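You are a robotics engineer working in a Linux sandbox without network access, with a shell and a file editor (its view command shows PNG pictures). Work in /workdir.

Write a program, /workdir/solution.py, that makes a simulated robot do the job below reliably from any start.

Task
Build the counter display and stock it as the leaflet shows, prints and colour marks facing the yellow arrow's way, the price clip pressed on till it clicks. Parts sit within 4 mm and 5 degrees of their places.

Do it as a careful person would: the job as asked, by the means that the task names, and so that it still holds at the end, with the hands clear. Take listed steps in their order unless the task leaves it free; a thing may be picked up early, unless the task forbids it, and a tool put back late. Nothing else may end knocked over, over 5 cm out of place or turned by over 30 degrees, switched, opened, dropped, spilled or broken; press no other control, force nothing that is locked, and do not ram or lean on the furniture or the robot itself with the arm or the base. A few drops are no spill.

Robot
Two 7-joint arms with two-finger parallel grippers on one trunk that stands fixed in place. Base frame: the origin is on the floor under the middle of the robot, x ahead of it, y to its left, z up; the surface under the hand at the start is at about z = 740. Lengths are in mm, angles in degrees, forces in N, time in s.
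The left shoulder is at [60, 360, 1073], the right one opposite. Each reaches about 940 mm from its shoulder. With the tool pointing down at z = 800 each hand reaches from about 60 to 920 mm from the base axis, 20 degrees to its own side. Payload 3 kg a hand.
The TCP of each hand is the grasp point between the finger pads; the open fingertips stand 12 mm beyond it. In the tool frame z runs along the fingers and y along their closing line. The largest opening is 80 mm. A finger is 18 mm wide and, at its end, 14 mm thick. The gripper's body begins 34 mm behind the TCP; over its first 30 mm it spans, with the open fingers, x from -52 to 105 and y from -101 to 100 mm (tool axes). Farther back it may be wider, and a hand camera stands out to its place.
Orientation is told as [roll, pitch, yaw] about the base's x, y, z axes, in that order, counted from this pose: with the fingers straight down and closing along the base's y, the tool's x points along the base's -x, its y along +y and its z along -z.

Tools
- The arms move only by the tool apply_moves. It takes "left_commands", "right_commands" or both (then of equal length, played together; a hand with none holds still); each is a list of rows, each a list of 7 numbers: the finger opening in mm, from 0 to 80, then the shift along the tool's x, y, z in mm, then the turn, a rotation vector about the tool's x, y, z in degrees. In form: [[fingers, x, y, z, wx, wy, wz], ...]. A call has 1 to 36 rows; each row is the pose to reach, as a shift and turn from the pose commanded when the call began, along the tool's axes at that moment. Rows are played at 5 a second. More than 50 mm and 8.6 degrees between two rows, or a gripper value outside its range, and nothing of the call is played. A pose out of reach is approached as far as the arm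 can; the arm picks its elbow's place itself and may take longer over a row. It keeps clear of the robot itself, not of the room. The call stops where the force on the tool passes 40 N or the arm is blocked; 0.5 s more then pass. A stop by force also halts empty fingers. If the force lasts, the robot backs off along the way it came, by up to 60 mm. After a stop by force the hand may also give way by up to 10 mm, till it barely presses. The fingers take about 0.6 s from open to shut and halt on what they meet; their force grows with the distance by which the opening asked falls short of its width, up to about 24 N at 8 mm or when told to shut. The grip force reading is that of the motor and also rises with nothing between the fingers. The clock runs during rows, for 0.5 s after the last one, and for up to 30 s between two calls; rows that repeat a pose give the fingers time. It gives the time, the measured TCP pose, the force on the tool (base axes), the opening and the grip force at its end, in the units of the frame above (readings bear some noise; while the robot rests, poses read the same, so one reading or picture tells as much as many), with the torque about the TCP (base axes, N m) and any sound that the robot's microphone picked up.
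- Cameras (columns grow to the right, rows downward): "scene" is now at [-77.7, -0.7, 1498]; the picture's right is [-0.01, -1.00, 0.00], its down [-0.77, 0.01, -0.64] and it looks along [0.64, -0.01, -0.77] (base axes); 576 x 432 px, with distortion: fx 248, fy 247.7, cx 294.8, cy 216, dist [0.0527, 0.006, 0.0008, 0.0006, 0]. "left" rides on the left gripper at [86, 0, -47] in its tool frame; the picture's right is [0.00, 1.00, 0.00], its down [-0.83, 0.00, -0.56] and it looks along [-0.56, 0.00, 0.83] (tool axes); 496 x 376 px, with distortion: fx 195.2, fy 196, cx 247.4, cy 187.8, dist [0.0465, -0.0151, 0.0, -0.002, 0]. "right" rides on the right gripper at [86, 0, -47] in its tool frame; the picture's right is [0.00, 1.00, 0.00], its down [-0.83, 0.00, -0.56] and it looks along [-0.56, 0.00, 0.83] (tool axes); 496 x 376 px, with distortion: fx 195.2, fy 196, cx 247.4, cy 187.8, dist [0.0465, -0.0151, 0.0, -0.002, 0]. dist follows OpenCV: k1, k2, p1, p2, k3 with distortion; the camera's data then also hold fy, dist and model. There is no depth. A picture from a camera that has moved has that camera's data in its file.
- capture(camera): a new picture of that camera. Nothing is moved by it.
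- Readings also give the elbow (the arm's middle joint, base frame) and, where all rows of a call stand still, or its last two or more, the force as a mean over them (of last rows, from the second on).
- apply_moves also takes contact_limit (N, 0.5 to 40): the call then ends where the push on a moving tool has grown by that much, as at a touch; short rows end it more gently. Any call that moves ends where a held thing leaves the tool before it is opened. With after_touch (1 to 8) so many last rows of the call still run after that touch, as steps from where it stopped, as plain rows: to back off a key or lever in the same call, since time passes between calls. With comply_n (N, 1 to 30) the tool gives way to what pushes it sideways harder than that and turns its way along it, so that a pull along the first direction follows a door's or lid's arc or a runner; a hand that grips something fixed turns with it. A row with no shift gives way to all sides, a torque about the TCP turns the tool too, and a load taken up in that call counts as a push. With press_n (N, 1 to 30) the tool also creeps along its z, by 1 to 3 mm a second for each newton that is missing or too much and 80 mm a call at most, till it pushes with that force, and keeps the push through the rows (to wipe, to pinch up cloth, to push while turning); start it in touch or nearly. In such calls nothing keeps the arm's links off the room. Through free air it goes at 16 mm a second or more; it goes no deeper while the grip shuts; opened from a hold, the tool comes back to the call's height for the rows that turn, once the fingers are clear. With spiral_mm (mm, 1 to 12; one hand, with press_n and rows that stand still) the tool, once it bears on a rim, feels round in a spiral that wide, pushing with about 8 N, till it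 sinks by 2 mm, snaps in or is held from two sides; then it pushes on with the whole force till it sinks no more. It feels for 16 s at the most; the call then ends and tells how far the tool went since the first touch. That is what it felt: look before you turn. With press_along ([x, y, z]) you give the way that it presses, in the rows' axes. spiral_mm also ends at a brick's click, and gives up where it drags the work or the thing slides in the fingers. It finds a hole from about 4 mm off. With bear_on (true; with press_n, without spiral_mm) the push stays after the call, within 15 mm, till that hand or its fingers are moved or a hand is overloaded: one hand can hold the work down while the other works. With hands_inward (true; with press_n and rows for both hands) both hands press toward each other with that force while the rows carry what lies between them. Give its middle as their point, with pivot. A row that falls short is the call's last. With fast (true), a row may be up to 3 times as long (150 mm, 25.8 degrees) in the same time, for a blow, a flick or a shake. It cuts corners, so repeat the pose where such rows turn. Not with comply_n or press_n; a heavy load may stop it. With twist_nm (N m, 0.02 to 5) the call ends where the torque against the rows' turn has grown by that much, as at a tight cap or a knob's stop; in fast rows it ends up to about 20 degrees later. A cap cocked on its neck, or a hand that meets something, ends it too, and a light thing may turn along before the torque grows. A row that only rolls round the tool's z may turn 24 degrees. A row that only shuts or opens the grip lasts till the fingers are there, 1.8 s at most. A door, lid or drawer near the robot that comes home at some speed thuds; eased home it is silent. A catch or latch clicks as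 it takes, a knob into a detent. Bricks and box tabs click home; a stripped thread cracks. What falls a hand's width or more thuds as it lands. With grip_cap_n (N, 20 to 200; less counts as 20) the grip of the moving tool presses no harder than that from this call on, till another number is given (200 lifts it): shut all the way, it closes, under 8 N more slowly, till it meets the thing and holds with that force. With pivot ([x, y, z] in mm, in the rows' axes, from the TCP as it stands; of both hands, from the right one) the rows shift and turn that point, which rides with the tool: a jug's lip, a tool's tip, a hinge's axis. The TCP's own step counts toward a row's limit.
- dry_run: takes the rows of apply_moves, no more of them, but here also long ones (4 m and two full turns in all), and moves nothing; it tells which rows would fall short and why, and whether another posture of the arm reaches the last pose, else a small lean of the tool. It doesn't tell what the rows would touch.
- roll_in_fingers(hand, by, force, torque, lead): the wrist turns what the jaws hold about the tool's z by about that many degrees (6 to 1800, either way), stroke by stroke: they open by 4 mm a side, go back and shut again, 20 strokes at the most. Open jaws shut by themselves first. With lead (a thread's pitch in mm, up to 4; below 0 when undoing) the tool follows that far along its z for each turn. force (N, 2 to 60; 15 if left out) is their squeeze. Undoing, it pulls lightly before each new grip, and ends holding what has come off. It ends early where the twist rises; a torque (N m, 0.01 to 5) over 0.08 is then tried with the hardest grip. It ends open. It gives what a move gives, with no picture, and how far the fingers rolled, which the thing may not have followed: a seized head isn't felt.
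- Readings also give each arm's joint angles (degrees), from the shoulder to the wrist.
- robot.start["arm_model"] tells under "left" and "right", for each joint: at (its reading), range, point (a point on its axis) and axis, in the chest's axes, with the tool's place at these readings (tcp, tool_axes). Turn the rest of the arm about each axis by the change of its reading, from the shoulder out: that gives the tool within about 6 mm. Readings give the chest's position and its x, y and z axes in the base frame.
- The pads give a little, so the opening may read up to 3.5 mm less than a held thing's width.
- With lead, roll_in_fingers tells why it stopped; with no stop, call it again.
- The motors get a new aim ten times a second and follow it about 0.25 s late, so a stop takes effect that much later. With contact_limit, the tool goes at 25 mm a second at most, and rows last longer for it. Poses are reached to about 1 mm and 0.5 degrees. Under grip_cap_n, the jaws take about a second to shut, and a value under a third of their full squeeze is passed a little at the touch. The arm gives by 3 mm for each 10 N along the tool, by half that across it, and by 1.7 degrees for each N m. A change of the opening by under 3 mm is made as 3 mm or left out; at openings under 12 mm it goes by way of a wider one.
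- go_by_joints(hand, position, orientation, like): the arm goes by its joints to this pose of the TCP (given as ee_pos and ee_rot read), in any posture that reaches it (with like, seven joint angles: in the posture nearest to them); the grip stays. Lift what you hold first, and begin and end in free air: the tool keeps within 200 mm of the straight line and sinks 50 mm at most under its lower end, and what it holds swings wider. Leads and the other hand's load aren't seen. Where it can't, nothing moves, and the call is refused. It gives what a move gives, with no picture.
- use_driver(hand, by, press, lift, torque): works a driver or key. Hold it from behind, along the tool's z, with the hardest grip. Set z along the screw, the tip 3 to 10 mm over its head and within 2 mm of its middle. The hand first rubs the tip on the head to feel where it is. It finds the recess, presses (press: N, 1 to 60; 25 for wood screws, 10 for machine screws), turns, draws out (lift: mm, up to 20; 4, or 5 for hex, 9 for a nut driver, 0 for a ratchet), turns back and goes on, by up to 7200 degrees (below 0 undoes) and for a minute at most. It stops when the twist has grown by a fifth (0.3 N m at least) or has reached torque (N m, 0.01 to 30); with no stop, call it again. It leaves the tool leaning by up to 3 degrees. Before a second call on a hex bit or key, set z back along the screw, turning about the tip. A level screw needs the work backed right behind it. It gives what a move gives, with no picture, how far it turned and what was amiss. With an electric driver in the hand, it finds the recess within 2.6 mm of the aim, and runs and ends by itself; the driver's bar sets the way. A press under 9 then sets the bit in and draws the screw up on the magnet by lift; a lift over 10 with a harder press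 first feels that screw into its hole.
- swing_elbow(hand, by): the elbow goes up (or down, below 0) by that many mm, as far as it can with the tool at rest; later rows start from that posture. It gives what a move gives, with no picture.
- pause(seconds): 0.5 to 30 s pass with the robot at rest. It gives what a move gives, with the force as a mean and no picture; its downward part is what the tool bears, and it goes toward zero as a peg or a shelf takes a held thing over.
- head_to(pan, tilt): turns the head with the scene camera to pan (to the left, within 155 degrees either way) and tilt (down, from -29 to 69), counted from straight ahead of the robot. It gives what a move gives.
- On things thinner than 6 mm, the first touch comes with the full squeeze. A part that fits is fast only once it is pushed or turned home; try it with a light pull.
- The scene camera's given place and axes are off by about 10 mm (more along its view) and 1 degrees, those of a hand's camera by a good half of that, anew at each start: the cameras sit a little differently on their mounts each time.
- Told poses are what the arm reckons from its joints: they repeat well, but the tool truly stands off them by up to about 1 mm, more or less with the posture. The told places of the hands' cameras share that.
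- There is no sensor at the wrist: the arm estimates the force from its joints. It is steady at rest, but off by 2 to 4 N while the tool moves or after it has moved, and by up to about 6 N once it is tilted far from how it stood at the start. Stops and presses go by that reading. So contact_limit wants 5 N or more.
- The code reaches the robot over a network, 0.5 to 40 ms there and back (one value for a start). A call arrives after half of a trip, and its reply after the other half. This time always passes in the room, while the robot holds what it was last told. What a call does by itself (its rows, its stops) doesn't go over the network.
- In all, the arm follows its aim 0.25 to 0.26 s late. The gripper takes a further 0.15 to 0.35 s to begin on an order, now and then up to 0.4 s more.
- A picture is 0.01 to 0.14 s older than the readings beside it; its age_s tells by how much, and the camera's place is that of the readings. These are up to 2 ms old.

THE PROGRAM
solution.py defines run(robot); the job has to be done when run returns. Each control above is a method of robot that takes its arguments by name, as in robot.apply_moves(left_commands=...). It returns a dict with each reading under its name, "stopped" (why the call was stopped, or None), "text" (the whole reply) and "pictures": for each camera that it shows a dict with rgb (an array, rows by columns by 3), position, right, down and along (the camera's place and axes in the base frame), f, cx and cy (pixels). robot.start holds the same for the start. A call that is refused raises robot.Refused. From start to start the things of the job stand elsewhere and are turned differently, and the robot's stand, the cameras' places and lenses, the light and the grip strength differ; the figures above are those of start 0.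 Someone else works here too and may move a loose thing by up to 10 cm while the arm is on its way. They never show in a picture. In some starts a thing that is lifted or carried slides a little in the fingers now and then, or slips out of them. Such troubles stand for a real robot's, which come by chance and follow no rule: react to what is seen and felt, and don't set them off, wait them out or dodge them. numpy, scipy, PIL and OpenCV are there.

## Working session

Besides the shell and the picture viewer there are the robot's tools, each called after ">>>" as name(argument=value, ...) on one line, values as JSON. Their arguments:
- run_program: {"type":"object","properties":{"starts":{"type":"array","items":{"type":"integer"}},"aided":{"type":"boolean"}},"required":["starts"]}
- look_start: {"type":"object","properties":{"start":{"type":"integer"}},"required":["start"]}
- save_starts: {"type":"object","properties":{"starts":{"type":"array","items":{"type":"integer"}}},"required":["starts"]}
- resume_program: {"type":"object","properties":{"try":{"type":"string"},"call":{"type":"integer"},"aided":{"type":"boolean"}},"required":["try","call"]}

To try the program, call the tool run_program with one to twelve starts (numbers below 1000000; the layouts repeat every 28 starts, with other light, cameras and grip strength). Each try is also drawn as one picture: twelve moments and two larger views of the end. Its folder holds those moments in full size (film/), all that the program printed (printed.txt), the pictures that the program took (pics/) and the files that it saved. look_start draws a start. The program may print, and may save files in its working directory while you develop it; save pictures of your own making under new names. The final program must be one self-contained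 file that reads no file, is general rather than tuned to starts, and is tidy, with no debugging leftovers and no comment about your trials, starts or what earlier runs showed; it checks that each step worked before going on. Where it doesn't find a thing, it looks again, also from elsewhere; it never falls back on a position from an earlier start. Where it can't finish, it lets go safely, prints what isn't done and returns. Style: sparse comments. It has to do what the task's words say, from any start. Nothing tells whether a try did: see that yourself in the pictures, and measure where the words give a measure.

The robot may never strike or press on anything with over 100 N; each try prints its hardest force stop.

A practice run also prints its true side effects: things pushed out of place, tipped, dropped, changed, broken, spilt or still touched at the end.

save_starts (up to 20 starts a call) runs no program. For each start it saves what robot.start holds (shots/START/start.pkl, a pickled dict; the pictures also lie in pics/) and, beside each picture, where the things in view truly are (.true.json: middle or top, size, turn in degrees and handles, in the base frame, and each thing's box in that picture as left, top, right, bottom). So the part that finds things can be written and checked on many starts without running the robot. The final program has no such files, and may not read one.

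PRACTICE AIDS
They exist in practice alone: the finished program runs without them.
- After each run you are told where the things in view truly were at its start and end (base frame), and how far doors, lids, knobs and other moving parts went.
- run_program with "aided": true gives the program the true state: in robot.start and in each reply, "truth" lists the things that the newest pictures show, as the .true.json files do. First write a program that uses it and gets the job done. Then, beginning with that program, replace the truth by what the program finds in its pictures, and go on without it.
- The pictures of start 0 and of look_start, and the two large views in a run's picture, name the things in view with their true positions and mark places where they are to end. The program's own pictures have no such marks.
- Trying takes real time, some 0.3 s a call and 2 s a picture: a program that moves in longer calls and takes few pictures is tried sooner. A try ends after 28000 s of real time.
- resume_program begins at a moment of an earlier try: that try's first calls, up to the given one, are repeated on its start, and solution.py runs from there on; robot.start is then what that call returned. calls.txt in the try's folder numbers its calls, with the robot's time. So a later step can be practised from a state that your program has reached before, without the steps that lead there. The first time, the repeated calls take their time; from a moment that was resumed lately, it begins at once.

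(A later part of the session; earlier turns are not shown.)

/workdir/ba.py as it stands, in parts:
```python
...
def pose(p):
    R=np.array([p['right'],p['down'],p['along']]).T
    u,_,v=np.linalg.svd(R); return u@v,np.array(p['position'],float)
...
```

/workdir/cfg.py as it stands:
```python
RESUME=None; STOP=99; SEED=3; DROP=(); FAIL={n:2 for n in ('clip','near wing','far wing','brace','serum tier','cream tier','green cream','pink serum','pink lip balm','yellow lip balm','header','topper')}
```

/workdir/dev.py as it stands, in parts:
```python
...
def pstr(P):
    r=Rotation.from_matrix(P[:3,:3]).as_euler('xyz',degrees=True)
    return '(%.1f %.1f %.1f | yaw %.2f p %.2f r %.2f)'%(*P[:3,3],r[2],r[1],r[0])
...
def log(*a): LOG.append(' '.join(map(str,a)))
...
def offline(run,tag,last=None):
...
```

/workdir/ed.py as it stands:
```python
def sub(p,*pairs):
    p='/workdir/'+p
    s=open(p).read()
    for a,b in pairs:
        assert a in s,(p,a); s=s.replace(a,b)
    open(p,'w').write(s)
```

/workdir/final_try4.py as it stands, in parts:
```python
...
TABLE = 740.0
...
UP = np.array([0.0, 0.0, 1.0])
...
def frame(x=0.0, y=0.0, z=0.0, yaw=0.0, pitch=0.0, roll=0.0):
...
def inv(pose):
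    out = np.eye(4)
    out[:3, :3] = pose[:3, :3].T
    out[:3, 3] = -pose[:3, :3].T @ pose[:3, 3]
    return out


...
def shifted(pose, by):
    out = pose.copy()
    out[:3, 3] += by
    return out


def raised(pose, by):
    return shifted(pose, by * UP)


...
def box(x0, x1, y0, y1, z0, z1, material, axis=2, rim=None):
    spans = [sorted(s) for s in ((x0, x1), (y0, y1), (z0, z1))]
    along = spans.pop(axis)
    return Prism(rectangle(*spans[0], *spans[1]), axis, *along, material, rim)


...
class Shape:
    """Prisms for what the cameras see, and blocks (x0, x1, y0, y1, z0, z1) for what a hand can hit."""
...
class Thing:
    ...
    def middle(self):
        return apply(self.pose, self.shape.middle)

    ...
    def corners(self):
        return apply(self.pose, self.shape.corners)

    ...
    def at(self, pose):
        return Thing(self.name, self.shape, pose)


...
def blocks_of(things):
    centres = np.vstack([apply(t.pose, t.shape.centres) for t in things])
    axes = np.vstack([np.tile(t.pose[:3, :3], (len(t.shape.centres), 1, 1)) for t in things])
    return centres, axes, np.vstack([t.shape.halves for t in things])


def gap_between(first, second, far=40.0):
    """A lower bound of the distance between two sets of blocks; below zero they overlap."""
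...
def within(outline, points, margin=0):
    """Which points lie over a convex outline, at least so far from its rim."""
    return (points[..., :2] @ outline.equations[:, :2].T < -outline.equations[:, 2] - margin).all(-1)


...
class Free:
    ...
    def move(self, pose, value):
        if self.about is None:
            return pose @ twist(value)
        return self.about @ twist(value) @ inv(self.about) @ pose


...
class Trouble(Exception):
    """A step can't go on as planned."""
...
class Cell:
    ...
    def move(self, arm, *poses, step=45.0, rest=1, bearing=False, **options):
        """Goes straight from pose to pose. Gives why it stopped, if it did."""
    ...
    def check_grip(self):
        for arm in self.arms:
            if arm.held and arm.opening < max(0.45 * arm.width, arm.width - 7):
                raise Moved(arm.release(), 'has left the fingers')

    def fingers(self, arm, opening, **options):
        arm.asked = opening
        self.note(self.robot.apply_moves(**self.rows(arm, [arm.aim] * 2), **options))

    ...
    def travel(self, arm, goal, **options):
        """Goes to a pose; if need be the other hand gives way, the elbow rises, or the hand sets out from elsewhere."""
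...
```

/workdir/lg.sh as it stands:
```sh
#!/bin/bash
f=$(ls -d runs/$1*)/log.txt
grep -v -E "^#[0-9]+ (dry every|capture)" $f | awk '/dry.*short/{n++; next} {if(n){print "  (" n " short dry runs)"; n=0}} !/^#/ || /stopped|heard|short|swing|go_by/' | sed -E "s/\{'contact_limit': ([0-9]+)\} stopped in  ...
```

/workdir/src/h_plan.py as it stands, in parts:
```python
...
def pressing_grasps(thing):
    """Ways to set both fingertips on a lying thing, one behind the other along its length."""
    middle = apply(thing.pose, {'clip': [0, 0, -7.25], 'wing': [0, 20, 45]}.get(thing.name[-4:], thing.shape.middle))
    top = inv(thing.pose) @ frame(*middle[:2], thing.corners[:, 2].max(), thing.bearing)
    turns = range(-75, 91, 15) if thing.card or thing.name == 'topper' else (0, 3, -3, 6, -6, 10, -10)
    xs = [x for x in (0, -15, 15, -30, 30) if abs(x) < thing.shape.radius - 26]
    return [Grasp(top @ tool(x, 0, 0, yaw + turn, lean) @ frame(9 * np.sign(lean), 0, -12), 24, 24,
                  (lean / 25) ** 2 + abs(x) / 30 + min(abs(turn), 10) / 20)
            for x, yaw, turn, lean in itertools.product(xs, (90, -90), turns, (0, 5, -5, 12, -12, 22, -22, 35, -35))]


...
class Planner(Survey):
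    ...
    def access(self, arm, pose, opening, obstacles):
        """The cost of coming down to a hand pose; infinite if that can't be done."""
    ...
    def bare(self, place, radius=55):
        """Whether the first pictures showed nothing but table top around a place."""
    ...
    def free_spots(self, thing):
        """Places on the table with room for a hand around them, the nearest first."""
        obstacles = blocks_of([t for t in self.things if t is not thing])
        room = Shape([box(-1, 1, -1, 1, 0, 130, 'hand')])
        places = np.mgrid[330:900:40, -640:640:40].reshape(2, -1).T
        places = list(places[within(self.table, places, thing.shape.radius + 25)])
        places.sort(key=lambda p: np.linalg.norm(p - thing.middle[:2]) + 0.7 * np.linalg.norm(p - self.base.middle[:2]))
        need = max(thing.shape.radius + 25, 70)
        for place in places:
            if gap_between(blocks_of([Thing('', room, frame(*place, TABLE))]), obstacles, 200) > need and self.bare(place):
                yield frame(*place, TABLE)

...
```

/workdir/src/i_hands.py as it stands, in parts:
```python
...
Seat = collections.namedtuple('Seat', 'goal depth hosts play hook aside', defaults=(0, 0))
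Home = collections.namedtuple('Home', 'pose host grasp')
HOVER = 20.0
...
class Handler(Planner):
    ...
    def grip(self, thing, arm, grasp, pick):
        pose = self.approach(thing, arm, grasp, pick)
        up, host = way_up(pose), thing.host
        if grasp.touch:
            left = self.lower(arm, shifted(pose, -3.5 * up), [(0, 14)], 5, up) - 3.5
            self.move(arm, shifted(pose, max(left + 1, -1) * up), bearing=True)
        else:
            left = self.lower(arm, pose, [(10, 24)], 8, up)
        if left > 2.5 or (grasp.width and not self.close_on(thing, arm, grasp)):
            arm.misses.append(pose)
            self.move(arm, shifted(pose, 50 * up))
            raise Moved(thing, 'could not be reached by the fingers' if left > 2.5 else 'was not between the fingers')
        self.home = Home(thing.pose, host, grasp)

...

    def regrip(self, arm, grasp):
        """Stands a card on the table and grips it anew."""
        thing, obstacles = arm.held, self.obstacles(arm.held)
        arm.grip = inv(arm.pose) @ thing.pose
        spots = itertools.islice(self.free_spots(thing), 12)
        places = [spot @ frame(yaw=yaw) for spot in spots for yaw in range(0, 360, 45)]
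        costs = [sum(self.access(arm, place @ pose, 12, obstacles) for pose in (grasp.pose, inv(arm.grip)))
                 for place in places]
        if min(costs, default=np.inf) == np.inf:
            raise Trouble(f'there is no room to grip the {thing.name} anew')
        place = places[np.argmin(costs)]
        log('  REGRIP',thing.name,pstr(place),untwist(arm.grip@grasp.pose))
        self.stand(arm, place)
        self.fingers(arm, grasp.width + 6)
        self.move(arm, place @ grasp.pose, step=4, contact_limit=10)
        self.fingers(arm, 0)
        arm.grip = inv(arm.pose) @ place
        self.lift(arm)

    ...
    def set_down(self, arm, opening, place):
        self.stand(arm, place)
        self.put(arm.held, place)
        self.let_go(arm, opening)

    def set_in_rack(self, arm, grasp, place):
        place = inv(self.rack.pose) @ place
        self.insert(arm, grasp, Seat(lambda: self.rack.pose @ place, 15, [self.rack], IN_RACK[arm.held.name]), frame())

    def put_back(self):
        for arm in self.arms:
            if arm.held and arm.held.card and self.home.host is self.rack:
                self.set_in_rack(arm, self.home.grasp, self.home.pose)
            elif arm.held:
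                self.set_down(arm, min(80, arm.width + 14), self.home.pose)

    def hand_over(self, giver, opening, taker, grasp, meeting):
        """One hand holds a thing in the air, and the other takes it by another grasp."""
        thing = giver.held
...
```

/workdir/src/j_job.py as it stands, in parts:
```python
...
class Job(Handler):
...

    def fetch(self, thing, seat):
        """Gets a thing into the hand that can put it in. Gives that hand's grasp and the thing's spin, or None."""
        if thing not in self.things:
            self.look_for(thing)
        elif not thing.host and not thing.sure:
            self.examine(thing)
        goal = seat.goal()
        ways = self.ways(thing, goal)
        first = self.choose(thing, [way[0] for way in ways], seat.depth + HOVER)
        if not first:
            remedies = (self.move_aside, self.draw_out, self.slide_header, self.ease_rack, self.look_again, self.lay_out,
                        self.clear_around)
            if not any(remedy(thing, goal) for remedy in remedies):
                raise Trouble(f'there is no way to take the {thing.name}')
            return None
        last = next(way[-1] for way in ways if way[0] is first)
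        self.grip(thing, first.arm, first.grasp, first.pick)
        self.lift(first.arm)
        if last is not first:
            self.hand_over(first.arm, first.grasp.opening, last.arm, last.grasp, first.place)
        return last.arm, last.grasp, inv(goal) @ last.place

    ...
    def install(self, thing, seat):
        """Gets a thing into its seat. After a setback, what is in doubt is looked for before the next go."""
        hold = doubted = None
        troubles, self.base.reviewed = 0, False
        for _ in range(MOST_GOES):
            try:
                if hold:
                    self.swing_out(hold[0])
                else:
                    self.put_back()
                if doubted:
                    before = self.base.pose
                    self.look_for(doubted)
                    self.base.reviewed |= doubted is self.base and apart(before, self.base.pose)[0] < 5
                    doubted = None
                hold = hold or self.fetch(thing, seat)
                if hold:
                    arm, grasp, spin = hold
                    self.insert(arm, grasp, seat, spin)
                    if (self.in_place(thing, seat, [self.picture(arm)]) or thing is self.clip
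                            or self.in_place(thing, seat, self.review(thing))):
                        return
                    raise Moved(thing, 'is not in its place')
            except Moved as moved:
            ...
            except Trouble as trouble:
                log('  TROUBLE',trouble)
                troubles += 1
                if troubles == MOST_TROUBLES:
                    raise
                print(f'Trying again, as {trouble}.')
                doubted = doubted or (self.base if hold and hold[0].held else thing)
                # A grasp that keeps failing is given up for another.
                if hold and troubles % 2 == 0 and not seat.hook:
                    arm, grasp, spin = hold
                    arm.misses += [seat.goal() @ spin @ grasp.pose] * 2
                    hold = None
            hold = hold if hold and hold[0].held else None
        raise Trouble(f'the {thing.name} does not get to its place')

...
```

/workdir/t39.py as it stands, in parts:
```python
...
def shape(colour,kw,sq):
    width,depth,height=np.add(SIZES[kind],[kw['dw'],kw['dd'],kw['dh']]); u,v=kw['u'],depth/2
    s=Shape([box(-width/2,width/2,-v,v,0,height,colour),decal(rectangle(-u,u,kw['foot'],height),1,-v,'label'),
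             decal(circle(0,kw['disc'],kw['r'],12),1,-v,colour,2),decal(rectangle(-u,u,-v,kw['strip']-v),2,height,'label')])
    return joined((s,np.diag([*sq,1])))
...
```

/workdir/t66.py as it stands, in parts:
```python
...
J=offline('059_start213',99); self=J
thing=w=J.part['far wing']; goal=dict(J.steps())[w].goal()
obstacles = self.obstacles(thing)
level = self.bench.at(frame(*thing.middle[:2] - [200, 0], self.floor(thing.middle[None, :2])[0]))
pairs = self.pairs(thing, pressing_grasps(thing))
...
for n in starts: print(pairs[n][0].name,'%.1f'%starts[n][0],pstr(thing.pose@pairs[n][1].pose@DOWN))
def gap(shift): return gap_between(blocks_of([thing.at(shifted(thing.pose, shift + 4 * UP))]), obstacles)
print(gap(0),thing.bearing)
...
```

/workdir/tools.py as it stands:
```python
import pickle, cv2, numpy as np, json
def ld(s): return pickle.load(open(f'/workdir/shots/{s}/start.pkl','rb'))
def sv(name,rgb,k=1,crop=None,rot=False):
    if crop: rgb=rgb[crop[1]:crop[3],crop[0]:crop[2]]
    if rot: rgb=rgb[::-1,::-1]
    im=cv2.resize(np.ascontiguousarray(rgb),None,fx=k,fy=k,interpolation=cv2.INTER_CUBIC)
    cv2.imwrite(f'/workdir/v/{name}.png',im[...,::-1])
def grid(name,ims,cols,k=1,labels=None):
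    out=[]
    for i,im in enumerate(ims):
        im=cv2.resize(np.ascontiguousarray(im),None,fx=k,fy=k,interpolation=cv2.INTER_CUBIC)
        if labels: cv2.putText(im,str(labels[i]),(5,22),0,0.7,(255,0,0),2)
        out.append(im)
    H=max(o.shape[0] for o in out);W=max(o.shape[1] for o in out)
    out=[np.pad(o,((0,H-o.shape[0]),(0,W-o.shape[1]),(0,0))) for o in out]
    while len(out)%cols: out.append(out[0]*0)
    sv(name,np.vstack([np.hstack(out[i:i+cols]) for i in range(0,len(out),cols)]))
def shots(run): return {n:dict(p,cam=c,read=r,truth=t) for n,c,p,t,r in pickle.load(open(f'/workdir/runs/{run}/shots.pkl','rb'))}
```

```bash
cd /workdir && python - <<'E'
from ed import sub
sub('src/h_plan.py',("""        obstacles = self.obstacles(thing)
        level = self.bench""","""        obstacles, others = self.obstacles(thing), blocks_of([t for t in self.things if t is not thing])
        level = self.bench"""),
("return gap_between(blocks_of([thing.at(shifted(thing.pose, shift + 4 * UP))]), obstacles)","return gap_between(blocks_of([thing.at(shifted(thing.pose, shift + 4 * UP))]), others)"))
sub('src/i_hands.py',("'Home', 'pose host grasp'","'Home', 'pose host arm grasp'"),
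("Home(thing.pose, host, grasp)","Home(thing.pose, host, arm, grasp)"),
('''    def regrip(self, arm, grasp):
        """Stands a card on the table and grips it anew."""
        thing, obstacles = arm.held, self.obstacles(arm.held)
        arm.grip = inv(arm.pose) @ thing.pose
        spots = itertools.islice(self.free_spots(thing), 12)
        places = [spot @ frame(yaw=yaw) for spot in spots for yaw in range(0, 360, 45)]
        costs = [sum(self.access(arm, place @ pose, 12, obstacles) for pose in (grasp.pose, inv(arm.grip)))
                 for place in places]
        if min(costs, default=np.inf) == np.inf:
            raise Trouble(f'there is no room to grip the {thing.name} anew')
        place = places[np.argmin(costs)]
''','''    def free_place(self, arm, *hands):
        """Where on the table a held thing can stand, with room for the hand in these poses on it."""
        thing, obstacles = arm.held, self.obstacles(arm.held)
        spots = itertools.islice(self.free_spots(thing), 12)
        places = [spot @ frame(0, 0, -thing.shape.low[2], yaw) for spot in spots for yaw in range(0, 360, 45)]
        costs = [sum(self.access(arm, place @ hand, arm.width + 8, obstacles) for hand in hands) for place in places]
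        if min(costs, default=np.inf) == np.inf:
            raise Trouble(f'there is no room to set the {thing.name} down')
        return places[np.argmin(costs)]

    def regrip(self, arm, grasp):
        """Stands a card on the table and grips it anew."""
        thing = arm.held
        arm.grip = inv(arm.pose) @ thing.pose
        place = self.free_place(arm, grasp.pose, inv(arm.grip))
'''),
('''    def put_back(self):
        for arm in self.arms:
            if arm.held and arm.held.card and self.home.host is self.rack:
                self.set_in_rack(arm, self.home.grasp, self.home.pose)
            elif arm.held:
                self.set_down(arm, min(80, arm.width + 14), self.home.pose)
''','''    def put_back(self):
        """Sets what is held where it came from or, if it has changed hands, on a free spot."""
        for arm in self.arms:
            if arm.held and arm.held.card and self.home.host is self.rack:
                self.set_in_rack(arm, self.home.grasp, self.home.pose)
            elif arm.held:
                place = self.home.pose if arm is self.home.arm else self.free_place(arm, inv(arm.grip))
                self.set_down(arm, min(80, arm.width + 14), place)
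'''))
sub('src/j_job.py',("if hold and troubles % 2 == 0 and not seat.hook:","if hold and troubles % 2 == 0 and (self.home.host is self.rack if thing.card else not seat.hook):"))
E
python t66.py | head -1 >/dev/null; cat > xf.py <<'E'
_lift=Job.lift; _dropped=set(); _rng=np.random.default_rng(SEED)
def _lift2(J,arm):
    _lift(J,arm); t=arm.held
    if t.name in _dropped or not any(t.name.endswith(d) for d in DROP): return
    _dropped.add(t.name)
    place=J.free_place(arm,inv(arm.grip))
    tilt=frame(pitch=14*_rng.choice([-1,1])) if 'wing' in t.name else frame(roll=20*_rng.choice([-1,1]))
    J.travel(arm,raised(place,60)@inv(arm.grip)); J.move(arm,raised(place,25)@tilt@inv(arm.grip))
    log('  DROP',t.name,pstr(t.pose)); J.fingers(arm,70); J.move(arm,raised(arm.aim,60)); J.fingers(arm,0); J.check_grip()
Job.lift=_lift2
E
echo "RESUME=None; STOP=3; SEED=3; DROP=('far wing','brace')" > cfg.py; python build.py cfg.py devstate.py x3.py xf.py && python lint.py | tail -3
```

```text
2861 lines
2832 169 things=[(t.name,t.pose,t.host and t.host.name,t.play) for t 
2850 155 except Exception as e: log('FAIL',repr(e),' < '.join('%s:%d'
["            log('  WORK FREE',arm.name,here[:3,3],arm.angles(here),gaps(here),arm.joints)", "        log('  search',thing.name,sorted([(int(f.merit),round(float(f.support),2)) for f in finds])[::-1][:4])", "        log('  tumbled',thing.name,[(int(f.merit),round(float(f.support),2)) for f in finds][:4])", "        log('  found',thing.name,'%.0f %.2f %.2f'%found[:3],pstr(found.pose),'askew'*(found is not flat))", "            log('  kinds',[int(best[t,i].merit) for t in tiers])", "        log('leaflet %.2f %.2f'%(_,r[leaflet][0]),pstr(leaflet.pose))", "        log('mount',arm.name,values,abs(misses(values)).max().round(1))", "                log('mount',arm.name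,untwist(arm.mount),free.value)", "        log(' '.join('%s %.2f'%(t.name,supports[t][0]) for t in things),pstr(self.base.pose))", "        log('  turns',thing.name,[int(g[0]) for g in gains[:4]])", "        log('  still there',thing.name,'%.2f %.2f'%(support,crosswise(views, things, self.things)))", "        log('  cross %.2f'%crosswise(views, display, others))", "                log('  plan',thing.name,plan.arm.name,'%.1f'%plan.cost,pstr(plan.grasp.pose@DOWN),'of',len(plans))", "        log('  recheck',thing.name,'%.2f'%support,untwist(inv(before)@thing.pose))", "            log('  no watcher')", "        log('  held still %.2f %.2f %.2f slid %.2f %.2f %.2f'%(*finds[0][:3],*max(finds[1:],key=lambda f:f[0])[:3]),untwist(inv(arm.pose)@max(finds[1:],key=lambda f:f[0])[3]@inv(thing.pose)@arm.pose))", "        log('  sight',thing.name,untwist(inv(arm.pose)@thing.pose@inv(log_before)@arm.pose),' '.join('%s %.2f/%d'%(t.name[:7],*q) for t,q in r.items()))", "        log('  lowered',arm.held.name,'left %.1f'%left)", "        log('  sits',thing.name,off)", "        log('  REGRIP',thing.name,pstr(place),untwist(arm.grip@grasp.pose))", "                    log('  REHOVER')", "        log('  set down',thing.name,'left %.1f'%left)", "            log('  taker sees',untwist(inv(thing.pose)@seen.pose),r[seen])", "        log('  placed',thing.name,'%.2f/%d'%(support,count))", "                log('  MOVED',moved)", "                log('  TROUBLE',trouble)", "        log('  inspect',' '.join('%s %.2f/%d'%(t.name[:8],*r) for t,r in supports.items()))", "_LOG=open('log.txt','a')", 'def log(*a): print(*a,file=_LOG,flush=True)', 'def pstr(P):', "                _pk.dump(p,open('p%03d.pkl'%s.np,'wb')); log('#%d capture %s -> p%03d'%(s.n,kw['camera'],s.np)); s.np+=1", "            elif name=='dry_run':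 log('#%d dry'%s.n,o['text'][:150].replace('\\n',' '))", "                log('#%d %s %s t%.0f n%d'%(s.n,name[:5],h[0],o['time'],len(kw.get(h+'_commands',[]))),o[h+'_ee_pos'],o[h+'_ee_rot'][::-1],'w',o[h+'_grip_width'],'F',o[h+'_wrist_force'],{k:v for k,v in kw.items() if 'commands' not in k and k not in('position','orientation','like')} or '',(o['stopped'] or '')[:STOPLEN],*snd)", "    _pk.dump(st,open('state_%s.pkl'%tag,'wb'))", "    st=_pk.load(open(path,'rb'))", "    _pk.dump(d,open('sight_%03d.pkl'%d['np'],'wb')); return r", "            save_state(J,i); log('== step',i,thing.name,'call',J.robot.n)", "            save_state(J,50); log('== step 50 inspect call',J.robot.n)", "            log('NOTE inspect',[t.name for t in J.inspect()])", "            J.stand_down(); log('DONE')", "    except Exception as e: log('FAIL',repr(e),' < '.join('%s:%d'%(f.name,f.lineno) for f in traceback.extract_tb(e.__traceback__)[::-1])); save_state(J,99)", "    log('  DROP',t.name,pstr(t.pose)); J.fingers(arm,70); J.move(arm,raised(arm.aim,60)); J.fingers(arm,0); J.check_grip()"]
```

>>> run_program(starts=[213,214,215,217])

```text
start 213: the program ran to its end; ended at 645 s after 377 calls; force stops 1, the hardest at 40 N; side effects: none; picture: runs/060_start213/film.png
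truly, at the start (base frame, mm): display base middle [513.0, 35.0, 758.0], turned -88.0 degrees; stepped wing middle [474.0, 386.0, 849.0], turned -85.0 degrees; stepped wing middle [477.0, 350.0, 849.0], turned -85.0 degrees; back brace middle [482.0, 280.0, 777.0], turned 5.0 degrees; header card middle [479.0, 315.0, 799.0], turned 5.0 degrees; round topper middle [407.0, 219.0, 785.0], turned 5.0 degrees; lip balm tier middle [562.0, -248.0, 762.0], turned -89.0 degrees; lip balm carton middle [368.0, -252.0, 785.0], turned -89.0 degrees; lip balm carton middle [366.0, -140.0, 785.0], turned -89.0 degrees; lip balm carton middle [354.0, -428.0, 776.0], turned 91.0 degrees; serum tier middle [628.0, -247.0, 762.0], turned -89.0 degrees; serum bottle middle [369.0, -308.0, 788.0], turned -89.0 degrees; serum bottle middle [427.0, -284.0, 788.0], turned -89.0 degrees; serum bottle middle [367.0, -196.0, 788.0], turned -89.0 degrees; cream tier middle [496.0, -250.0, 762.0], turned -89.0 degrees; cream carton middle [426.0, -431.0, 782.0], turned 9.0 degrees
truly, at the end (base frame, mm): display base middle [516.0, 38.0, 758.0], turned -87.0 degrees; stepped wing middle [532.0, -73.0, 844.0], turned -87.0 degrees; stepped wing middle [523.0, 150.0, 844.0], turned -87.0 degrees; back brace middle [610.0, 42.0, 812.0], turned -88.0 degrees; header card middle [579.0, 324.0, 799.0], turned 5.0 degrees; round topper middle [408.0, 219.0, 785.0], turned 5.0 degrees; lip balm tier middle [562.0, -248.0, 762.0], turned -89.0 degrees; lip balm carton middle [368.0, -252.0, 785.0], turned -89.0 degrees; lip balm carton middle [366.0, -140.0, 785.0], turned -89.0 degrees; lip balm carton middle [354.0, -428.0, 776.0], turned 91.0 degrees; serum tier middle [628.0, -247.0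, 762.0], turned -89.0 degrees; serum bottle middle [369.0, -308.0, 788.0], turned -89.0 degrees; serum bottle middle [427.0, -284.0, 788.0], turned -89.0 degrees; serum bottle middle [367.0, -196.0, 788.0], turned -89.0 degrees; cream tier middle [496.0, -250.0, 762.0], turned -89.0 degrees; cream carton middle [426.0, -431.0, 782.0], turned 9.0 degrees
Trying again, as the left hand was stopped on its way: stopped in row 15 (left hand): the force on the tool passed its limit at 40 N (the readings are from after the stop); the commanded pose is now the measured one.
Looking again, as the brace has left the fingers.

start 214: the program ran to its end; ended at 615 s after 346 calls; force stops 0; side effects: none; picture: runs/060_start214/film.png
truly, at the start (base frame, mm): display base middle [463.0, -4.0, 758.0], turned -2.0 degrees; stepped wing middle [453.0, 360.0, 849.0], turned -93.0 degrees; stepped wing middle [451.0, 325.0, 849.0], turned -93.0 degrees; back brace middle [446.0, 255.0, 777.0], turned -3.0 degrees; header card middle [448.0, 290.0, 799.0], turned -3.0 degrees; round topper middle [363.0, 205.0, 785.0], turned -3.0 degrees; lip balm tier middle [532.0, -310.0, 762.0], turned -90.0 degrees; lip balm carton middle [338.0, -310.0, 785.0], turned -90.0 degrees; lip balm carton middle [338.0, -198.0, 785.0], turned -90.0 degrees; lip balm carton middle [277.0, -285.0, 776.0], turned -30.0 degrees; serum tier middle [598.0, -310.0, 762.0], turned -90.0 degrees; serum bottle middle [338.0, -366.0, 788.0], turned -90.0 degrees; serum bottle middle [396.0, -343.0, 788.0], turned -90.0 degrees; serum bottle middle [338.0, -254.0, 788.0], turned -90.0 degrees; cream tier middle [466.0, -310.0, 762.0], turned -90.0 degrees; cream carton middle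 [395.0, -531.0, 753.0], turned -180.0 degrees
truly, at the end (base frame, mm): display base middle [464.0, -2.0, 758.0], turned -3.0 degrees; stepped wing middle [576.0, 4.0, 844.0], turned -3.0 degrees; stepped wing middle [354.0, 16.0, 844.0], turned -3.0 degrees; back brace middle [470.0, 93.0, 812.0], turned 177.0 degrees; header card middle [374.0, 293.0, 799.0], turned -3.0 degrees; round topper middle [363.0, 203.0, 785.0], turned -3.0 degrees; lip balm tier middle [532.0, -310.0, 762.0], turned -90.0 degrees; lip balm carton middle [338.0, -310.0, 785.0], turned -90.0 degrees; lip balm carton middle [338.0, -198.0, 785.0], turned -90.0 degrees; lip balm carton middle [277.0, -285.0, 776.0], turned -30.0 degrees; serum tier middle [598.0, -310.0, 762.0], turned -90.0 degrees; serum bottle middle [338.0, -366.0, 788.0], turned -90.0 degrees; serum bottle middle [396.0, -343.0, 788.0], turned -90.0 degrees; serum bottle middle [338.0, -254.0, 788.0], turned -90.0 degrees; cream tier middle [466.0, -310.0, 762.0], turned -90.0 degrees; cream carton middle [395.0, -531.0, 753.0], turned -180.0 degrees
Looking again, as the far wing has left the fingers.
Looking again, as the brace has left the fingers.

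start 215: the program ran to its end; ended at 799 s after 361 calls; force stops 0; side effects: none; picture: runs/060_start215/film.png
truly, at the start (base frame, mm): display base middle [465.0, 137.0, 758.0], turned -87.0 degrees; stepped wing middle [515.0, 534.0, 849.0], turned -102.0 degrees; stepped wing middle [508.0, 500.0, 849.0], turned -102.0 degrees; back brace middle [493.0, 431.0, 777.0], turned -12.0 degrees; header card middle [500.0, 466.0, 799.0], turned -12.0 degrees; round topper middle [403.0, 393.0, 785.0], turned -12.0 degrees; lip balm tier middle [562.0, -160.0, 762.0], turned -90.0 degrees; lip balm carton middle [368.0, -160.0, 785.0], turned -90.0 degrees; lip balm carton middle [368.0, -48.0, 785.0], turned -90.0 degrees; lip balm carton middle [359.0, -336.0, 776.0], turned 92.0 degrees; serum tier middle [628.0, -160.0, 762.0], turned -90.0 degrees; serum bottle middle [368.0, -216.0, 788.0], turned -90.0 degrees; serum bottle middle [426.0, -193.0, 788.0], turned -90.0 degrees; serum bottle middle [368.0, -104.0, 788.0], turned -90.0 degrees; cream tier middle [496.0, -160.0, 762.0], turned -90.0 degrees; cream carton middle [452.0, -380.0, 758.0], turned -116.0 degrees
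truly, at the end (base frame, mm): display base middle [467.0, 137.0, 758.0], turned -86.0 degrees; stepped wing middle [694.0, 315.0, 748.0], turned 135.0 degrees; stepped wing middle [471.0, 250.0, 844.0], turned -86.0 degrees; back brace middle [493.0, 431.0, 777.0], turned -12.0 degrees; header card middle [402.0, 485.0, 799.0], turned -12.0 degrees; round topper middle [404.0, 393.0, 785.0], turned -12.0 degrees; lip balm tier middle [562.0, -160.0, 762.0], turned -90.0 degrees; lip balm carton middle [368.0, -160.0, 785.0], turned -90.0 degrees; lip balm carton middle [368.0, -48.0, 785.0], turned -90.0 degrees; lip balm carton middle [359.0, -336.0, 776.0], turned 92.0 degrees; serum tier middle [628.0, -160.0, 762.0], turned -90.0 degrees; serum bottle middle [368.0, -216.0, 788.0], turned -90.0 degrees; serum bottle middle [426.0, -193.0, 788.0], turned -90.0 degrees; serum bottle middle [368.0, -104.0, 788.0], turned -90.0 degrees; cream tier middle [496.0, -160.0, 762.0], turned -90.0 degrees; cream carton middle [452.0, -380.0, 758.0], turned -116.0 degrees
Looking again, as the far wing has left the fingers.

start 217: the program ran to its end; ended at 899 s after 397 calls; force stops 0; side effects: none; picture: runs/060_start217/film.png
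truly, at the start (base frame, mm): display base middle [423.0, 92.0, 758.0], turned -91.0 degrees; stepped wing middle [451.0, 448.0, 849.0], turned -94.0 degrees; stepped wing middle [448.0, 413.0, 849.0], turned -94.0 degrees; back brace middle [443.0, 343.0, 777.0], turned -4.0 degrees; header card middle [445.0, 378.0, 799.0], turned -4.0 degrees; round topper middle [360.0, 293.0, 785.0], turned -4.0 degrees; lip balm tier middle [515.0, -193.0, 762.0], turned -89.0 degrees; lip balm carton middle [321.0, -195.0, 785.0], turned -89.0 degrees; lip balm carton middle [320.0, -83.0, 785.0], turned -89.0 degrees; lip balm carton middle [395.0, -377.0, 776.0], turned 7.0 degrees; serum tier middle [581.0, -192.0, 762.0], turned -89.0 degrees; serum bottle middle [322.0, -251.0, 788.0], turned -89.0 degrees; serum bottle middle [379.0, -227.0, 788.0], turned -89.0 degrees; serum bottle middle [320.0, -139.0, 788.0], turned -89.0 degrees; cream tier middle [449.0, -194.0, 762.0], turned -89.0 degrees; cream carton middle [475.0, -380.0, 782.0], turned -9.0 degrees
truly, at the end (base frame, mm): display base middle [423.0, 91.0, 758.0], turned -91.0 degrees; stepped wing middle [694.0, 434.0, 747.0], turned 134.0 degrees; stepped wing middle [438.0, 203.0, 844.0], turned -91.0 degrees; back brace middle [443.0, 343.0, 777.0], turned -4.0 degrees; header card middle [446.0, 378.0, 799.0], turned -4.0 degrees; round topper middle [360.0, 293.0, 785.0], turned -4.0 degrees; lip balm tier middle [515.0, -193.0, 762.0], turned -89.0 degrees; lip balm carton middle [321.0, -195.0, 785.0], turned -89.0 degrees; lip balm carton middle [320.0, -83.0, 785.0], turned -89.0 degrees; lip balm carton middle [395.0, -377.0, 776.0], turned 7.0 degrees; serum tier middle [581.0, -192.0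, 762.0], turned -89.0 degrees; serum bottle middle [322.0, -251.0, 788.0], turned -89.0 degrees; serum bottle middle [379.0, -227.0, 788.0], turned -89.0 degrees; serum bottle middle [320.0, -139.0, 788.0], turned -89.0 degrees; cream tier middle [449.0, -194.0, 762.0], turned -89.0 degrees; cream carton middle [475.0, -380.0, 782.0], turned -9.0 degrees
Looking again, as the far wing has left the fingers.
```

```bash
cd /workdir && sed -n 42,47p src/b_models.py; for s in 213 214 215 217; do echo "--- $s"; ./lg.sh 060_start$s 150 | sed -n '/== step 2/,$p' | grep -E "==|plan|TROUBLE|MOVED|FAIL|DROP|found|stopped|STOP|taker|REGRIP|placed" | head -32; done
```

```text
def brace_shape(top=56.0, slot=24.0, w=123.0):
    return Shape(slotted(top, slot, 'wood', w))


--- 213
== step 2 far wing call 184
 plan far wing left 0.4 (0.0 63.5 187.0 | 90.0 0.0 0.0) of 20
#197 apply l t360 n15 [654.8, 645.9, 1010.0] [45.2, -0.2, -0.1] w 3.8 F [-0.2, -0.2, 2.3] stopped in row 15 (left hand): the force on the tool passed 
 TROUBLE the left hand was stopped on its way: stopped in row 15 (left hand): the force on the tool passed its limit at 40 N (the readings are from af
#226 apply l t381 n11 [538.6, 391.3, 949.0] [5.5, 0.0, -0.1] w 3.8 F [0.1, 0.2, 1.6] cl8 STOP row 7
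#233 apply l t388 n11 [538.4, 390.5, 949.9] [5.5, -0.6, 0.4] w 3.8 F [0.1, -0.9, 0.8] cl8 STOP row 6
 plan far wing left 0.4 (0.0 63.5 187.0 | 90.0 0.0 0.0) of 18
 placed far wing 0.42/141
== step 3 brace call 282
 plan header left 5.8 (0.0 0.0 86.0 | 0.0 15.0 0.0) of 2028
 plan brace left 5.0 (-60.0 0.0 42.0 | 0.0 8.0 0.0) of 28
 DROP brace (810.2 119.8 765.1 | 0.2 -0.0 -20.0)
 MOVED the brace has left the fingers
 found brace 10384 0.83 0.78 (809.1 123.8 742.0 | -179.4 0.0 90.0) 
 found brace 16660 0.84 0.77 (809.1 123.5 742.0 | 0.6 0.0 -90.0) 
 plan brace left 15.9 (-81.3 -13.6 28.0 | 15.0 0.0 90.0) of 14
#336 apply l t578 n15 [726.9, 151.1, 753.9] [0.7, 15.0, 0.0] w 67.0 F [-0.5, 0.2, 1.2] cl5 STOP row 15
 taker sees [-0.4 -0.6 -0.3 0. -0. 0. ] (np.float64(0.7764332888797585), 112)
 placed brace 0.50/133
--- 214
== step 2 far wing call 159
 plan far wing left 0.6 (0.0 63.5 187.0 | -90.0 0.0 0.0) of 28
 DROP far wing (769.6 361.2 764.3 | 45.3 13.9 0.1)
 MOVED the far wing has left the fingers
 found far wing 9048 0.89 0.70 (775.7 365.4 742.0 | 0.0 90.0 -44.8) 
 found far wing 17745 0.89 0.71 (775.8 365.5 742.0 | 0.0 90.0 -44.8) 
 plan far wing left 20.7 (-14.0 20.0 45.0 | -90.0 0.0 90.0) of 21
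#202 apply l t367 n15 [793.0, 411.4, 756.3] [-45.1, 0.0, -0.1] w 24.3 F [-0.3, 1.7, 2.0] cl5 STOP row 10
 found far wing 7143 0.89 0.68 (771.8 337.9 742.0 | 0.0 90.0 -44.8) 
 plan far wing left 20.1 (-14.0 20.0 45.0 | -90.0 -0.0 90.0) of 21
#216 apply l t407 n15 [789.4, 384.2, 756.5] [-45.2, 0.0, -0.2] w 24.1 F [1.9, -1.5, 1.2] cl5 STOP row 12
 found far wing 7687 0.89 0.69 (770.9 324.3 742.0 | 0.0 90.0 -44.9) 
 plan far wing left 14.9 (-14.2 63.5 146.5 | -0.0 62.0 180.0) of 11
 taker sees [-0.9 0.2 0.4 -0. 0. 0. ] (np.float64(0.8719614133340231), 224)
 placed far wing 0.59/233
== step 3 brace call 270
 plan brace left 10.5 (75.0 0.0 54.0 | 180.0 0.0 0.0) of 2
 DROP brace (770.3 319.4 765.4 | 134.7 0.2 -19.9)
 MOVED the brace has left the fingers
 found brace 11804 0.83 0.83 (771.4 319.9 742.0 | -45.9 0.0 90.0) 
 found brace 17316 0.83 0.83 (771.4 319.9 742.0 | -45.9 0.0 90.0) 
 plan brace left 9.9 (-60.3 13.6 28.0 | 15.0 0.0 -90.0) of 10
#308 apply l t562 n15 [709.4, 343.6, 754.4] [-46.1, -14.9, 0.2] w 67.0 F [1.6, -0.9, 2.4] cl5 STOP row 15
 taker sees [-0.1 0.6 0.4 -0.2 -0. 0.1] (np.float64(0.6721264119133997), 466)
 placed brace 0.55/363
--- 215
== step 2 far wing call 125
 plan far wing left 0.2 (0.0 63.5 187.0 | 90.0 0.0 0.0) of 23
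 DROP far wing (769.8 240.6 765.1 | 135.2 13.9 0.1)
 MOVED the far wing has left the fingers
 found far wing 10393 0.83 0.69 (764.3 244.1 741.4 | 131.3 86.2 -3.5) askew
 found far wing 25368 0.83 0.67 (764.2 244.2 741.7 | 135.0 86.4 0.2) askew
 plan far wing left 12.5 (-25.4 26.3 46.6 | 102.0 -0.8 -86.4) of 21
 found far wing 15134 0.83 0.67 (764.2 244.3 741.7 | 134.2 86.4 -0.5) askew
 plan far wing left 12.7 (-25.3 26.3 46.6 | 102.0 -0.8 -86.5) of 21
 found far wing 15362 0.83 0.68 (764.3 244.2 741.5 | 136.4 86.5 1.6) askew
 plan far wing left 13.4 (-25.1 26.4 46.5 | 101.9 -0.7 -86.6) of 21
 found far wing 15281 0.83 0.68 (764.2 244.2 741.6 | 135.3 86.3 0.5) askew
 plan far wing left 12.6 (-25.5 26.3 46.6 | 101.9 -0.8 -86.4) of 21
 found far wing 15330 0.83 0.68 (764.3 244.2 741.8 | 135.2 86.6 0.4) askew
 plan far wing left 13.4 (-24.8 26.3 46.5 | 102.0 -0.7 -86.7) of 21
 found far wing 14962 0.83 0.67 (764.3 244.3 741.6 | 132.9 86.4 -1.9) askew
 plan far wing left 13.2 (-25.2 26.3 46.6 | 102.1 -0.7 -86.5) of 21
 found far wing 15007 0.82 0.68 (764.2 244.1 741.8 | 134.1 86.4 -0.7) askew
 plan far wing left 12.8 (-25.2 26.3 46.6 | 102.0 -0.7 -86.5) of 21
 found far wing 14716 0.81 0.67 (764.4 244.1 742.0 | 136.7 86.5 2.0) askew
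 plan far wing left 12.6 (-25.1 26.4 46.5 | 101.9 -0.7 -86.6) of 21
 found far wing 15018 0.80 0.68 (764.3 244.2 741.9 | 135.6 86.5 0.9) askew
 plan far wing left 12.8 (-25.0 26.3 46.5 | 101.9 -0.7 -86.6) of 21
 found far wing 14785 0.81 0.68 (764.4 244.1 741.6 | 134.1 86.5 -0.6) askew
 plan far wing left 13.3 (-25.1 26.3 46.6 | 102.0 -0.7 -86.5) of 21
 found far wing 14958 0.81 0.68 (764.2 244.1 741.5 | 133.0 86.4 -1.8) askew
 plan far wing left 13.4 (-25.2 26.3 46.6 | 102.1 -0.7 -86.5) of 21
 found far wing 14780 0.81 0.68 (764.3 244.2 742.0 | 132.0 86.6 -2.7) askew
 plan far wing left 13.5 (-24.7 26.2 46.5 | 102.1 -0.7 -86.7) of 21
 found far wing 14579 0.81 0.67 (764.3 244.1 741.8 | 134.2 86.3 -0.5) askew
 plan far wing left 14.3 (-25.5 26.3 46.6 | 102.0 -0.8 -86.4) of 21
FAIL Trouble('the far wing does not get to its place') install:2751 < run:2845
--- 217
== step 2 far wing call 153
 plan far wing left 0.3 (0.0 63.5 187.0 | 90.0 0.0 0.0) of 24
 DROP far wing (770.5 359.5 765.3 | 134.9 14.3 0.0)
 MOVED the far wing has left the fingers
 found far wing 11279 0.85 0.69 (765.1 363.4 742.1 | 140.2 87.3 5.7) askew
 found far wing 27323 0.85 0.66 (765.0 363.4 742.2 | 139.6 87.0 5.2) askew
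 plan far wing left 11.2 (-22.2 20.1 46.1 | -90.3 0.0 87.1) of 21
#192 apply l t346 n15 [719.8, 382.3, 759.8] [44.4, -0.6, 0.5] w 24.3 F [-0.2, -0.8, 2.1] cl5 STOP row 15
 found far wing 16455 0.85 0.66 (765.2 363.5 742.0 | 138.6 87.0 4.2) askew
 plan far wing left 11.5 (-22.2 20.1 46.1 | -90.2 0.0 87.0) of 21
 found far wing 16195 0.84 0.66 (765.1 363.6 742.0 | 141.4 87.1 7.0) askew
 plan far wing left 11.7 (-22.0 20.1 46.1 | -90.4 0.0 87.1) of 21
 found far wing 16127 0.83 0.67 (765.1 363.8 742.2 | 139.2 87.1 4.8) askew
 plan far wing left 11.3 (-22.0 20.1 46.1 | -90.2 0.0 87.1) of 21
 found far wing 16169 0.83 0.66 (765.1 363.7 742.1 | 138.9 87.3 4.5) askew
 plan far wing left 12.3 (-21.6 20.1 46.0 | -90.2 0.0 87.3) of 21
 found far wing 15931 0.83 0.66 (765.3 363.7 742.2 | 140.5 87.2 6.1) askew
 plan far wing left 11.6 (-21.9 20.1 46.1 | -90.3 0.0 87.2) of 21
 found far wing 16288 0.83 0.67 (765.2 363.6 742.1 | 138.8 87.3 4.4) askew
 plan far wing left 12.6 (-21.6 20.1 46.0 | -90.2 0.0 87.3) of 21
 found far wing 16288 0.83 0.67 (765.0 363.6 742.0 | 138.1 87.2 3.8) askew
 plan far wing left 12.4 (-21.7 20.1 46.1 | -90.2 0.0 87.2) of 21
 found far wing 15762 0.82 0.66 (765.0 363.7 742.0 | 139.7 87.2 5.3) askew
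 plan far wing left 12.3 (-21.8 20.1 46.1 | -90.3 0.0 87.2) of 21
 found far wing 16079 0.82 0.66 (764.6 363.3 742.1 | 137.1 87.1 2.7) askew
 plan far wing left 11.6 (-21.9 20.1 46.1 | -90.1 0.0 87.1) of 21
 found far wing 15712 0.81 0.66 (764.6 363.1 742.2 | 139.2 87.2 4.8) askew
 plan far wing left 12.2 (-21.6 20.1 46.0 | -90.2 0.0 87.2) of 21
 found far wing 15808 0.82 0.66 (764.4 362.7 742.2 | 139.3 87.2 5.0) askew
 plan far wing left 12.2 (-21.9 20.1 46.1 | -90.2 0.0 87.2) of 21
 found far wing 15507 0.81 0.65 (764.4 362.8 742.2 | 139.5 87.1 5.1) askew
 plan far wing left 11.7 (-22.1 20.1 46.1 | -90.3 0.0 87.1) of 21
```

```bash
cd /workdir && ls runs/060_start215/p0*.pkl | tail -1; grep -E "capture" runs/060_start215/log.txt | sed -n '28,34p'; grep -E "capture" runs/060_start217/log.txt | sed -n '34,38p'; python - <<'E'
from dev import *
import glob
a=sorted(glob.glob('runs/060_start215/p0*.pkl'))[-2:]+sorted(glob.glob('runs/060_start217/p0*.pkl'))[-2:]
grid('a',[pickle.load(open(f,'rb'))['rgb'][::-1,::-1] for f in a],2,1.0)
E
```

```text
runs/060_start215/p067.pkl
#148 capture left -> p027
#151 capture left -> p028
#154 capture left -> p029
#158 capture left -> p030
#166 capture left -> p031
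#173 capture left -> p032
#177 capture left -> p033
#184 capture left -> p033
#190 capture left -> p034
#197 capture left -> p035
#201 capture left -> p036
#207 capture left -> p037
```

View /workdir/v/a.png

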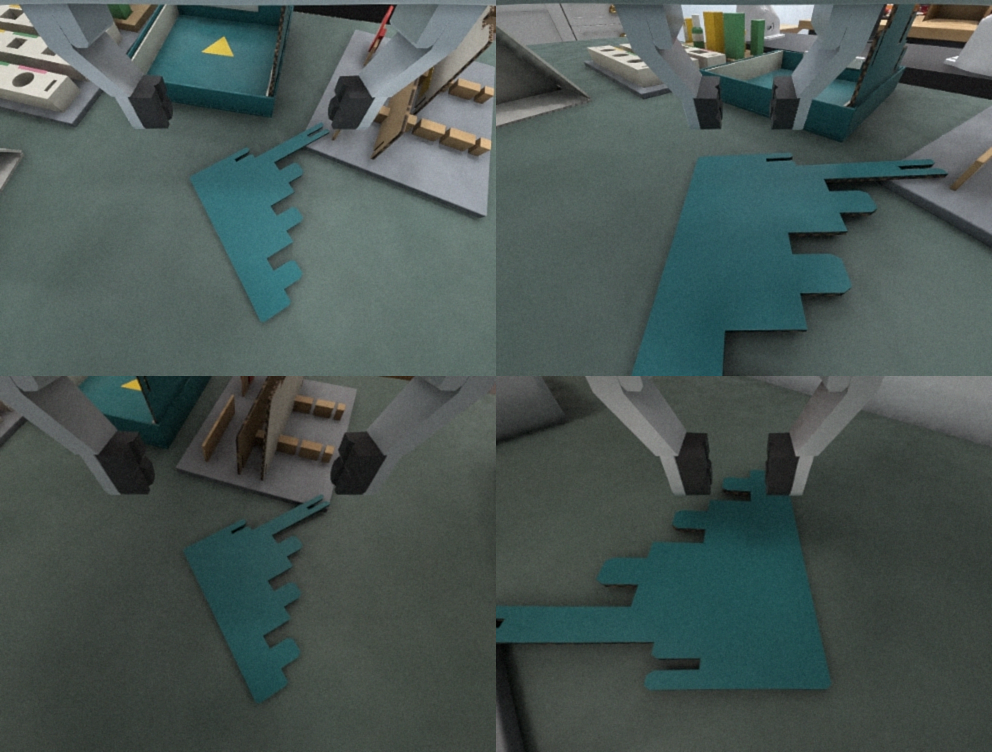

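```bash
cd /workdir && python - <<'E'
from ed import sub
sub('src/h_plan.py',("""    top = inv(thing.pose) @ frame(*middle[:2], thing.corners[:, 2].max(), thing.bearing)
""","""    top = inv(thing.pose) @ frame(*middle[:2], middle[2] + 2 if thing.card else thing.corners[:, 2].max(), thing.bearing)
"""),
("""        obstacles = blocks_of([t for t in self.things if t is not thing])
        room = Shape""","""        fixtures = Thing('', Shape(self.bench.shape.prisms[1:]), self.bench.pose)
        obstacles = blocks_of([fixtures, *(t for t in self.things if t is not thing)])
        room = Shape"""))
sub('src/j_job.py',("""    def fetch(self, thing, seat):
        \"\"\"Gets a thing into the hand that can put it in. Gives that hand's grasp and the thing's spin, or None.\"\"\"
""","""    def ease(self, thing, goal, uses):
        \"\"\"Does something to make a thing easier to take. What has been done again and again comes last.\"\"\"
        remedies = (self.move_aside, self.draw_out, self.slide_header, self.ease_rack, self.look_again, self.lay_out,
                    self.clear_around)
        for remedy in sorted(remedies, key=lambda remedy: uses[remedy] // 4):
            if remedy(thing, goal):
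                uses[remedy] += 1
                return
        raise Trouble(f'there is no way to take the {thing.name}')

    def fetch(self, thing, seat, uses):
        \"\"\"Gets a thing into the hand that can put it in. Gives that hand's grasp and the thing's spin, or None.\"\"\"
"""),
("""            remedies = (self.move_aside, self.draw_out, self.slide_header, self.ease_rack, self.look_again, self.lay_out,
                        self.clear_around)
            if not any(remedy(thing, goal) for remedy in remedies):
                raise Trouble(f'there is no way to take the {thing.name}')
            return None
""","""            self.ease(thing, goal, uses)
            return None
"""),
("troubles, self.base.reviewed = 0, False","troubles, uses, self.base.reviewed = 0, collections.Counter(), False"),
("hold = hold or self.fetch(thing, seat)","hold = hold or self.fetch(thing, seat, uses)"))
E
grep -n "fetch\b" *.py | grep -v -E "^(final|solution)" | head; grep -c "" src/*.py | tr '\n' ' '
cat > t67.py <<'E'
from dev import *
import glob
for r in sorted(glob.glob('runs/05[79]_start*'))+sorted(glob.glob('runs/04[2-9]_start*')):
    if not glob.glob(r+'/state_0.pkl'): continue
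    J=offline(r.split('/')[1],0)
    print(r[5:],[len(list(itertools.islice(J.free_spots(J.part[n]),40))) for n in('near wing','brace','cream tier','pink cream')],end='; ')
E
python t67.py
```

```text
src/a_geom.py:264 src/b_models.py:160 src/c_vision.py:290 src/d_search.py:188 src/e_arm.py:125 src/f_cell.py:295 src/g_survey.py:500 src/h_plan.py:331 src/i_hands.py:348 src/j_job.py:287 src/z_run.py:15 059_start150 [37, 40, 40, 40]; 059_start213 [21, 37, 37, 40]; 059_start229 [0, 0, 0, 25]; 059_start234 [39, 40, 40, 40]; 044_start125 [23, 27, 27, 40]; 048_start123 [27, 29, 29, 40]; 048_start125 [22, 27, 27, 40]; 048_start132 [20, 23, 23, 40]; 048_start135 [28, 40, 40, 40]; 048_start138 [4, 6, 6, 40]; 048_start145 [0, 2, 2, 23]; 048_start147 [23, 36, 36, 40]; 048_start149 [27, 31, 31, 40]; 048_start150 [38, 40, 40, 40]; 048_start151 [29, 30, 30, 40]; 048_start153 [21, 26, 26, 40]; 048_start155 [19, 40, 40, 40]; 
```

```bash
cd /workdir && cat > t67.py <<'E'
from dev import *
import glob
def old(self,thing):
    obstacles = blocks_of([t for t in self.things if t is not thing])
    room = Shape([box(-1, 1, -1, 1, 0, 130, 'hand')])
    places = np.mgrid[330:900:40, -640:640:40].reshape(2, -1).T
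    places = list(places[within(self.table, places, thing.shape.radius + 25)])
    need = max(thing.shape.radius + 25, 70)
    return [tuple(p.tolist()) for p in places if gap_between(blocks_of([Thing('', room, frame(*p, TABLE))]), obstacles, 200) > need and self.bare(p)]
for r in('059_start229','048_start138','048_start145'):
    J=offline(r,0); print(r,J.bench.pose[:2,3],J.rack.middle,J.base.middle,J.part['leaflet'].middle)
    for n in('near wing','brace','cream tier'):
        print(n,J.part[n].shape.radius.round(),old(J,J.part[n])[:14],[tuple(s[:2,3].tolist()) for s in J.free_spots(J.part[n])])
E
python t67.py | cut -c1-420
```

```text
059_start229 [ 417.22 -309.81] [652.04 279.5  759.  ] [671.6  -12.69 758.  ] [ 953.18 -338.74  874.93]
near wing 137.0 [(610, 600), (650, 600), (690, 560), (690, 600), (730, 560), (730, 600), (770, 560), (770, 600), (810, 560), (810, 600)] []
brace 126.0 [(610, 560), (610, 600), (650, 560), (650, 600), (690, 560), (690, 600), (730, 560), (730, 600), (770, 560), (770, 600), (810, 560), (810, 600), (850, 520), (890, 520)] []
cream tier 126.0 [(610, 560), (610, 600), (650, 560), (650, 600), (690, 560), (690, 600), (730, 560), (730, 600), (770, 560), (770, 600), (810, 560), (810, 600), (850, 520), (890, 520)] []
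048_start138 [ 401.03 -201.76] [607.14 386.69 759.  ] [682.47 110.49 758.  ] [ 927.34 -320.04  874.93]
near wing 137.0 [(610, -640), (650, -640), (690, -640), (690, -600)] [(690.0, -600.0), (650.0, -640.0), (610.0, -640.0), (690.0, -640.0)]
brace 126.0 [(610, -640), (610, -600), (650, -640), (650, -600), (690, -640), (690, -600)] [(650.0, -600.0), (610.0, -600.0), (690.0, -600.0), (650.0, -640.0), (610.0, -640.0), (690.0, -640.0)]
cream tier 126.0 [(610, -640), (610, -600), (650, -640), (650, -600), (690, -640), (690, -600)] [(650.0, -600.0), (610.0, -600.0), (690.0, -600.0), (650.0, -640.0), (610.0, -640.0), (690.0, -640.0)]
048_start145 [ 417.68 -309.73] [652.23 279.4  759.  ] [672.03 -12.66 758.  ] [ 963.36 -257.75  874.93]
near wing 137.0 [(610, 600), (650, 600), (690, 560), (690, 600), (730, 560), (730, 600), (770, 560), (810, 560), (810, 600), (890, 560)] []
brace 126.0 [(610, 560), (610, 600), (650, 560), (650, 600), (690, 560), (690, 600), (730, 560), (730, 600), (770, -640), (770, 560), (810, -640), (810, 560), (810, 600), (890, 520)] [(770.0, -640.0), (810.0, -640.0)]
cream tier 126.0 [(610, 560), (610, 600), (650, 560), (650, 600), (690, 560), (690, 600), (730, 560), (730, 600), (770, -640), (770, 560), (810, -640), (810, 560), (810, 600), (890, 520)] [(770.0, -640.0), (810.0, -640.0)]
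```

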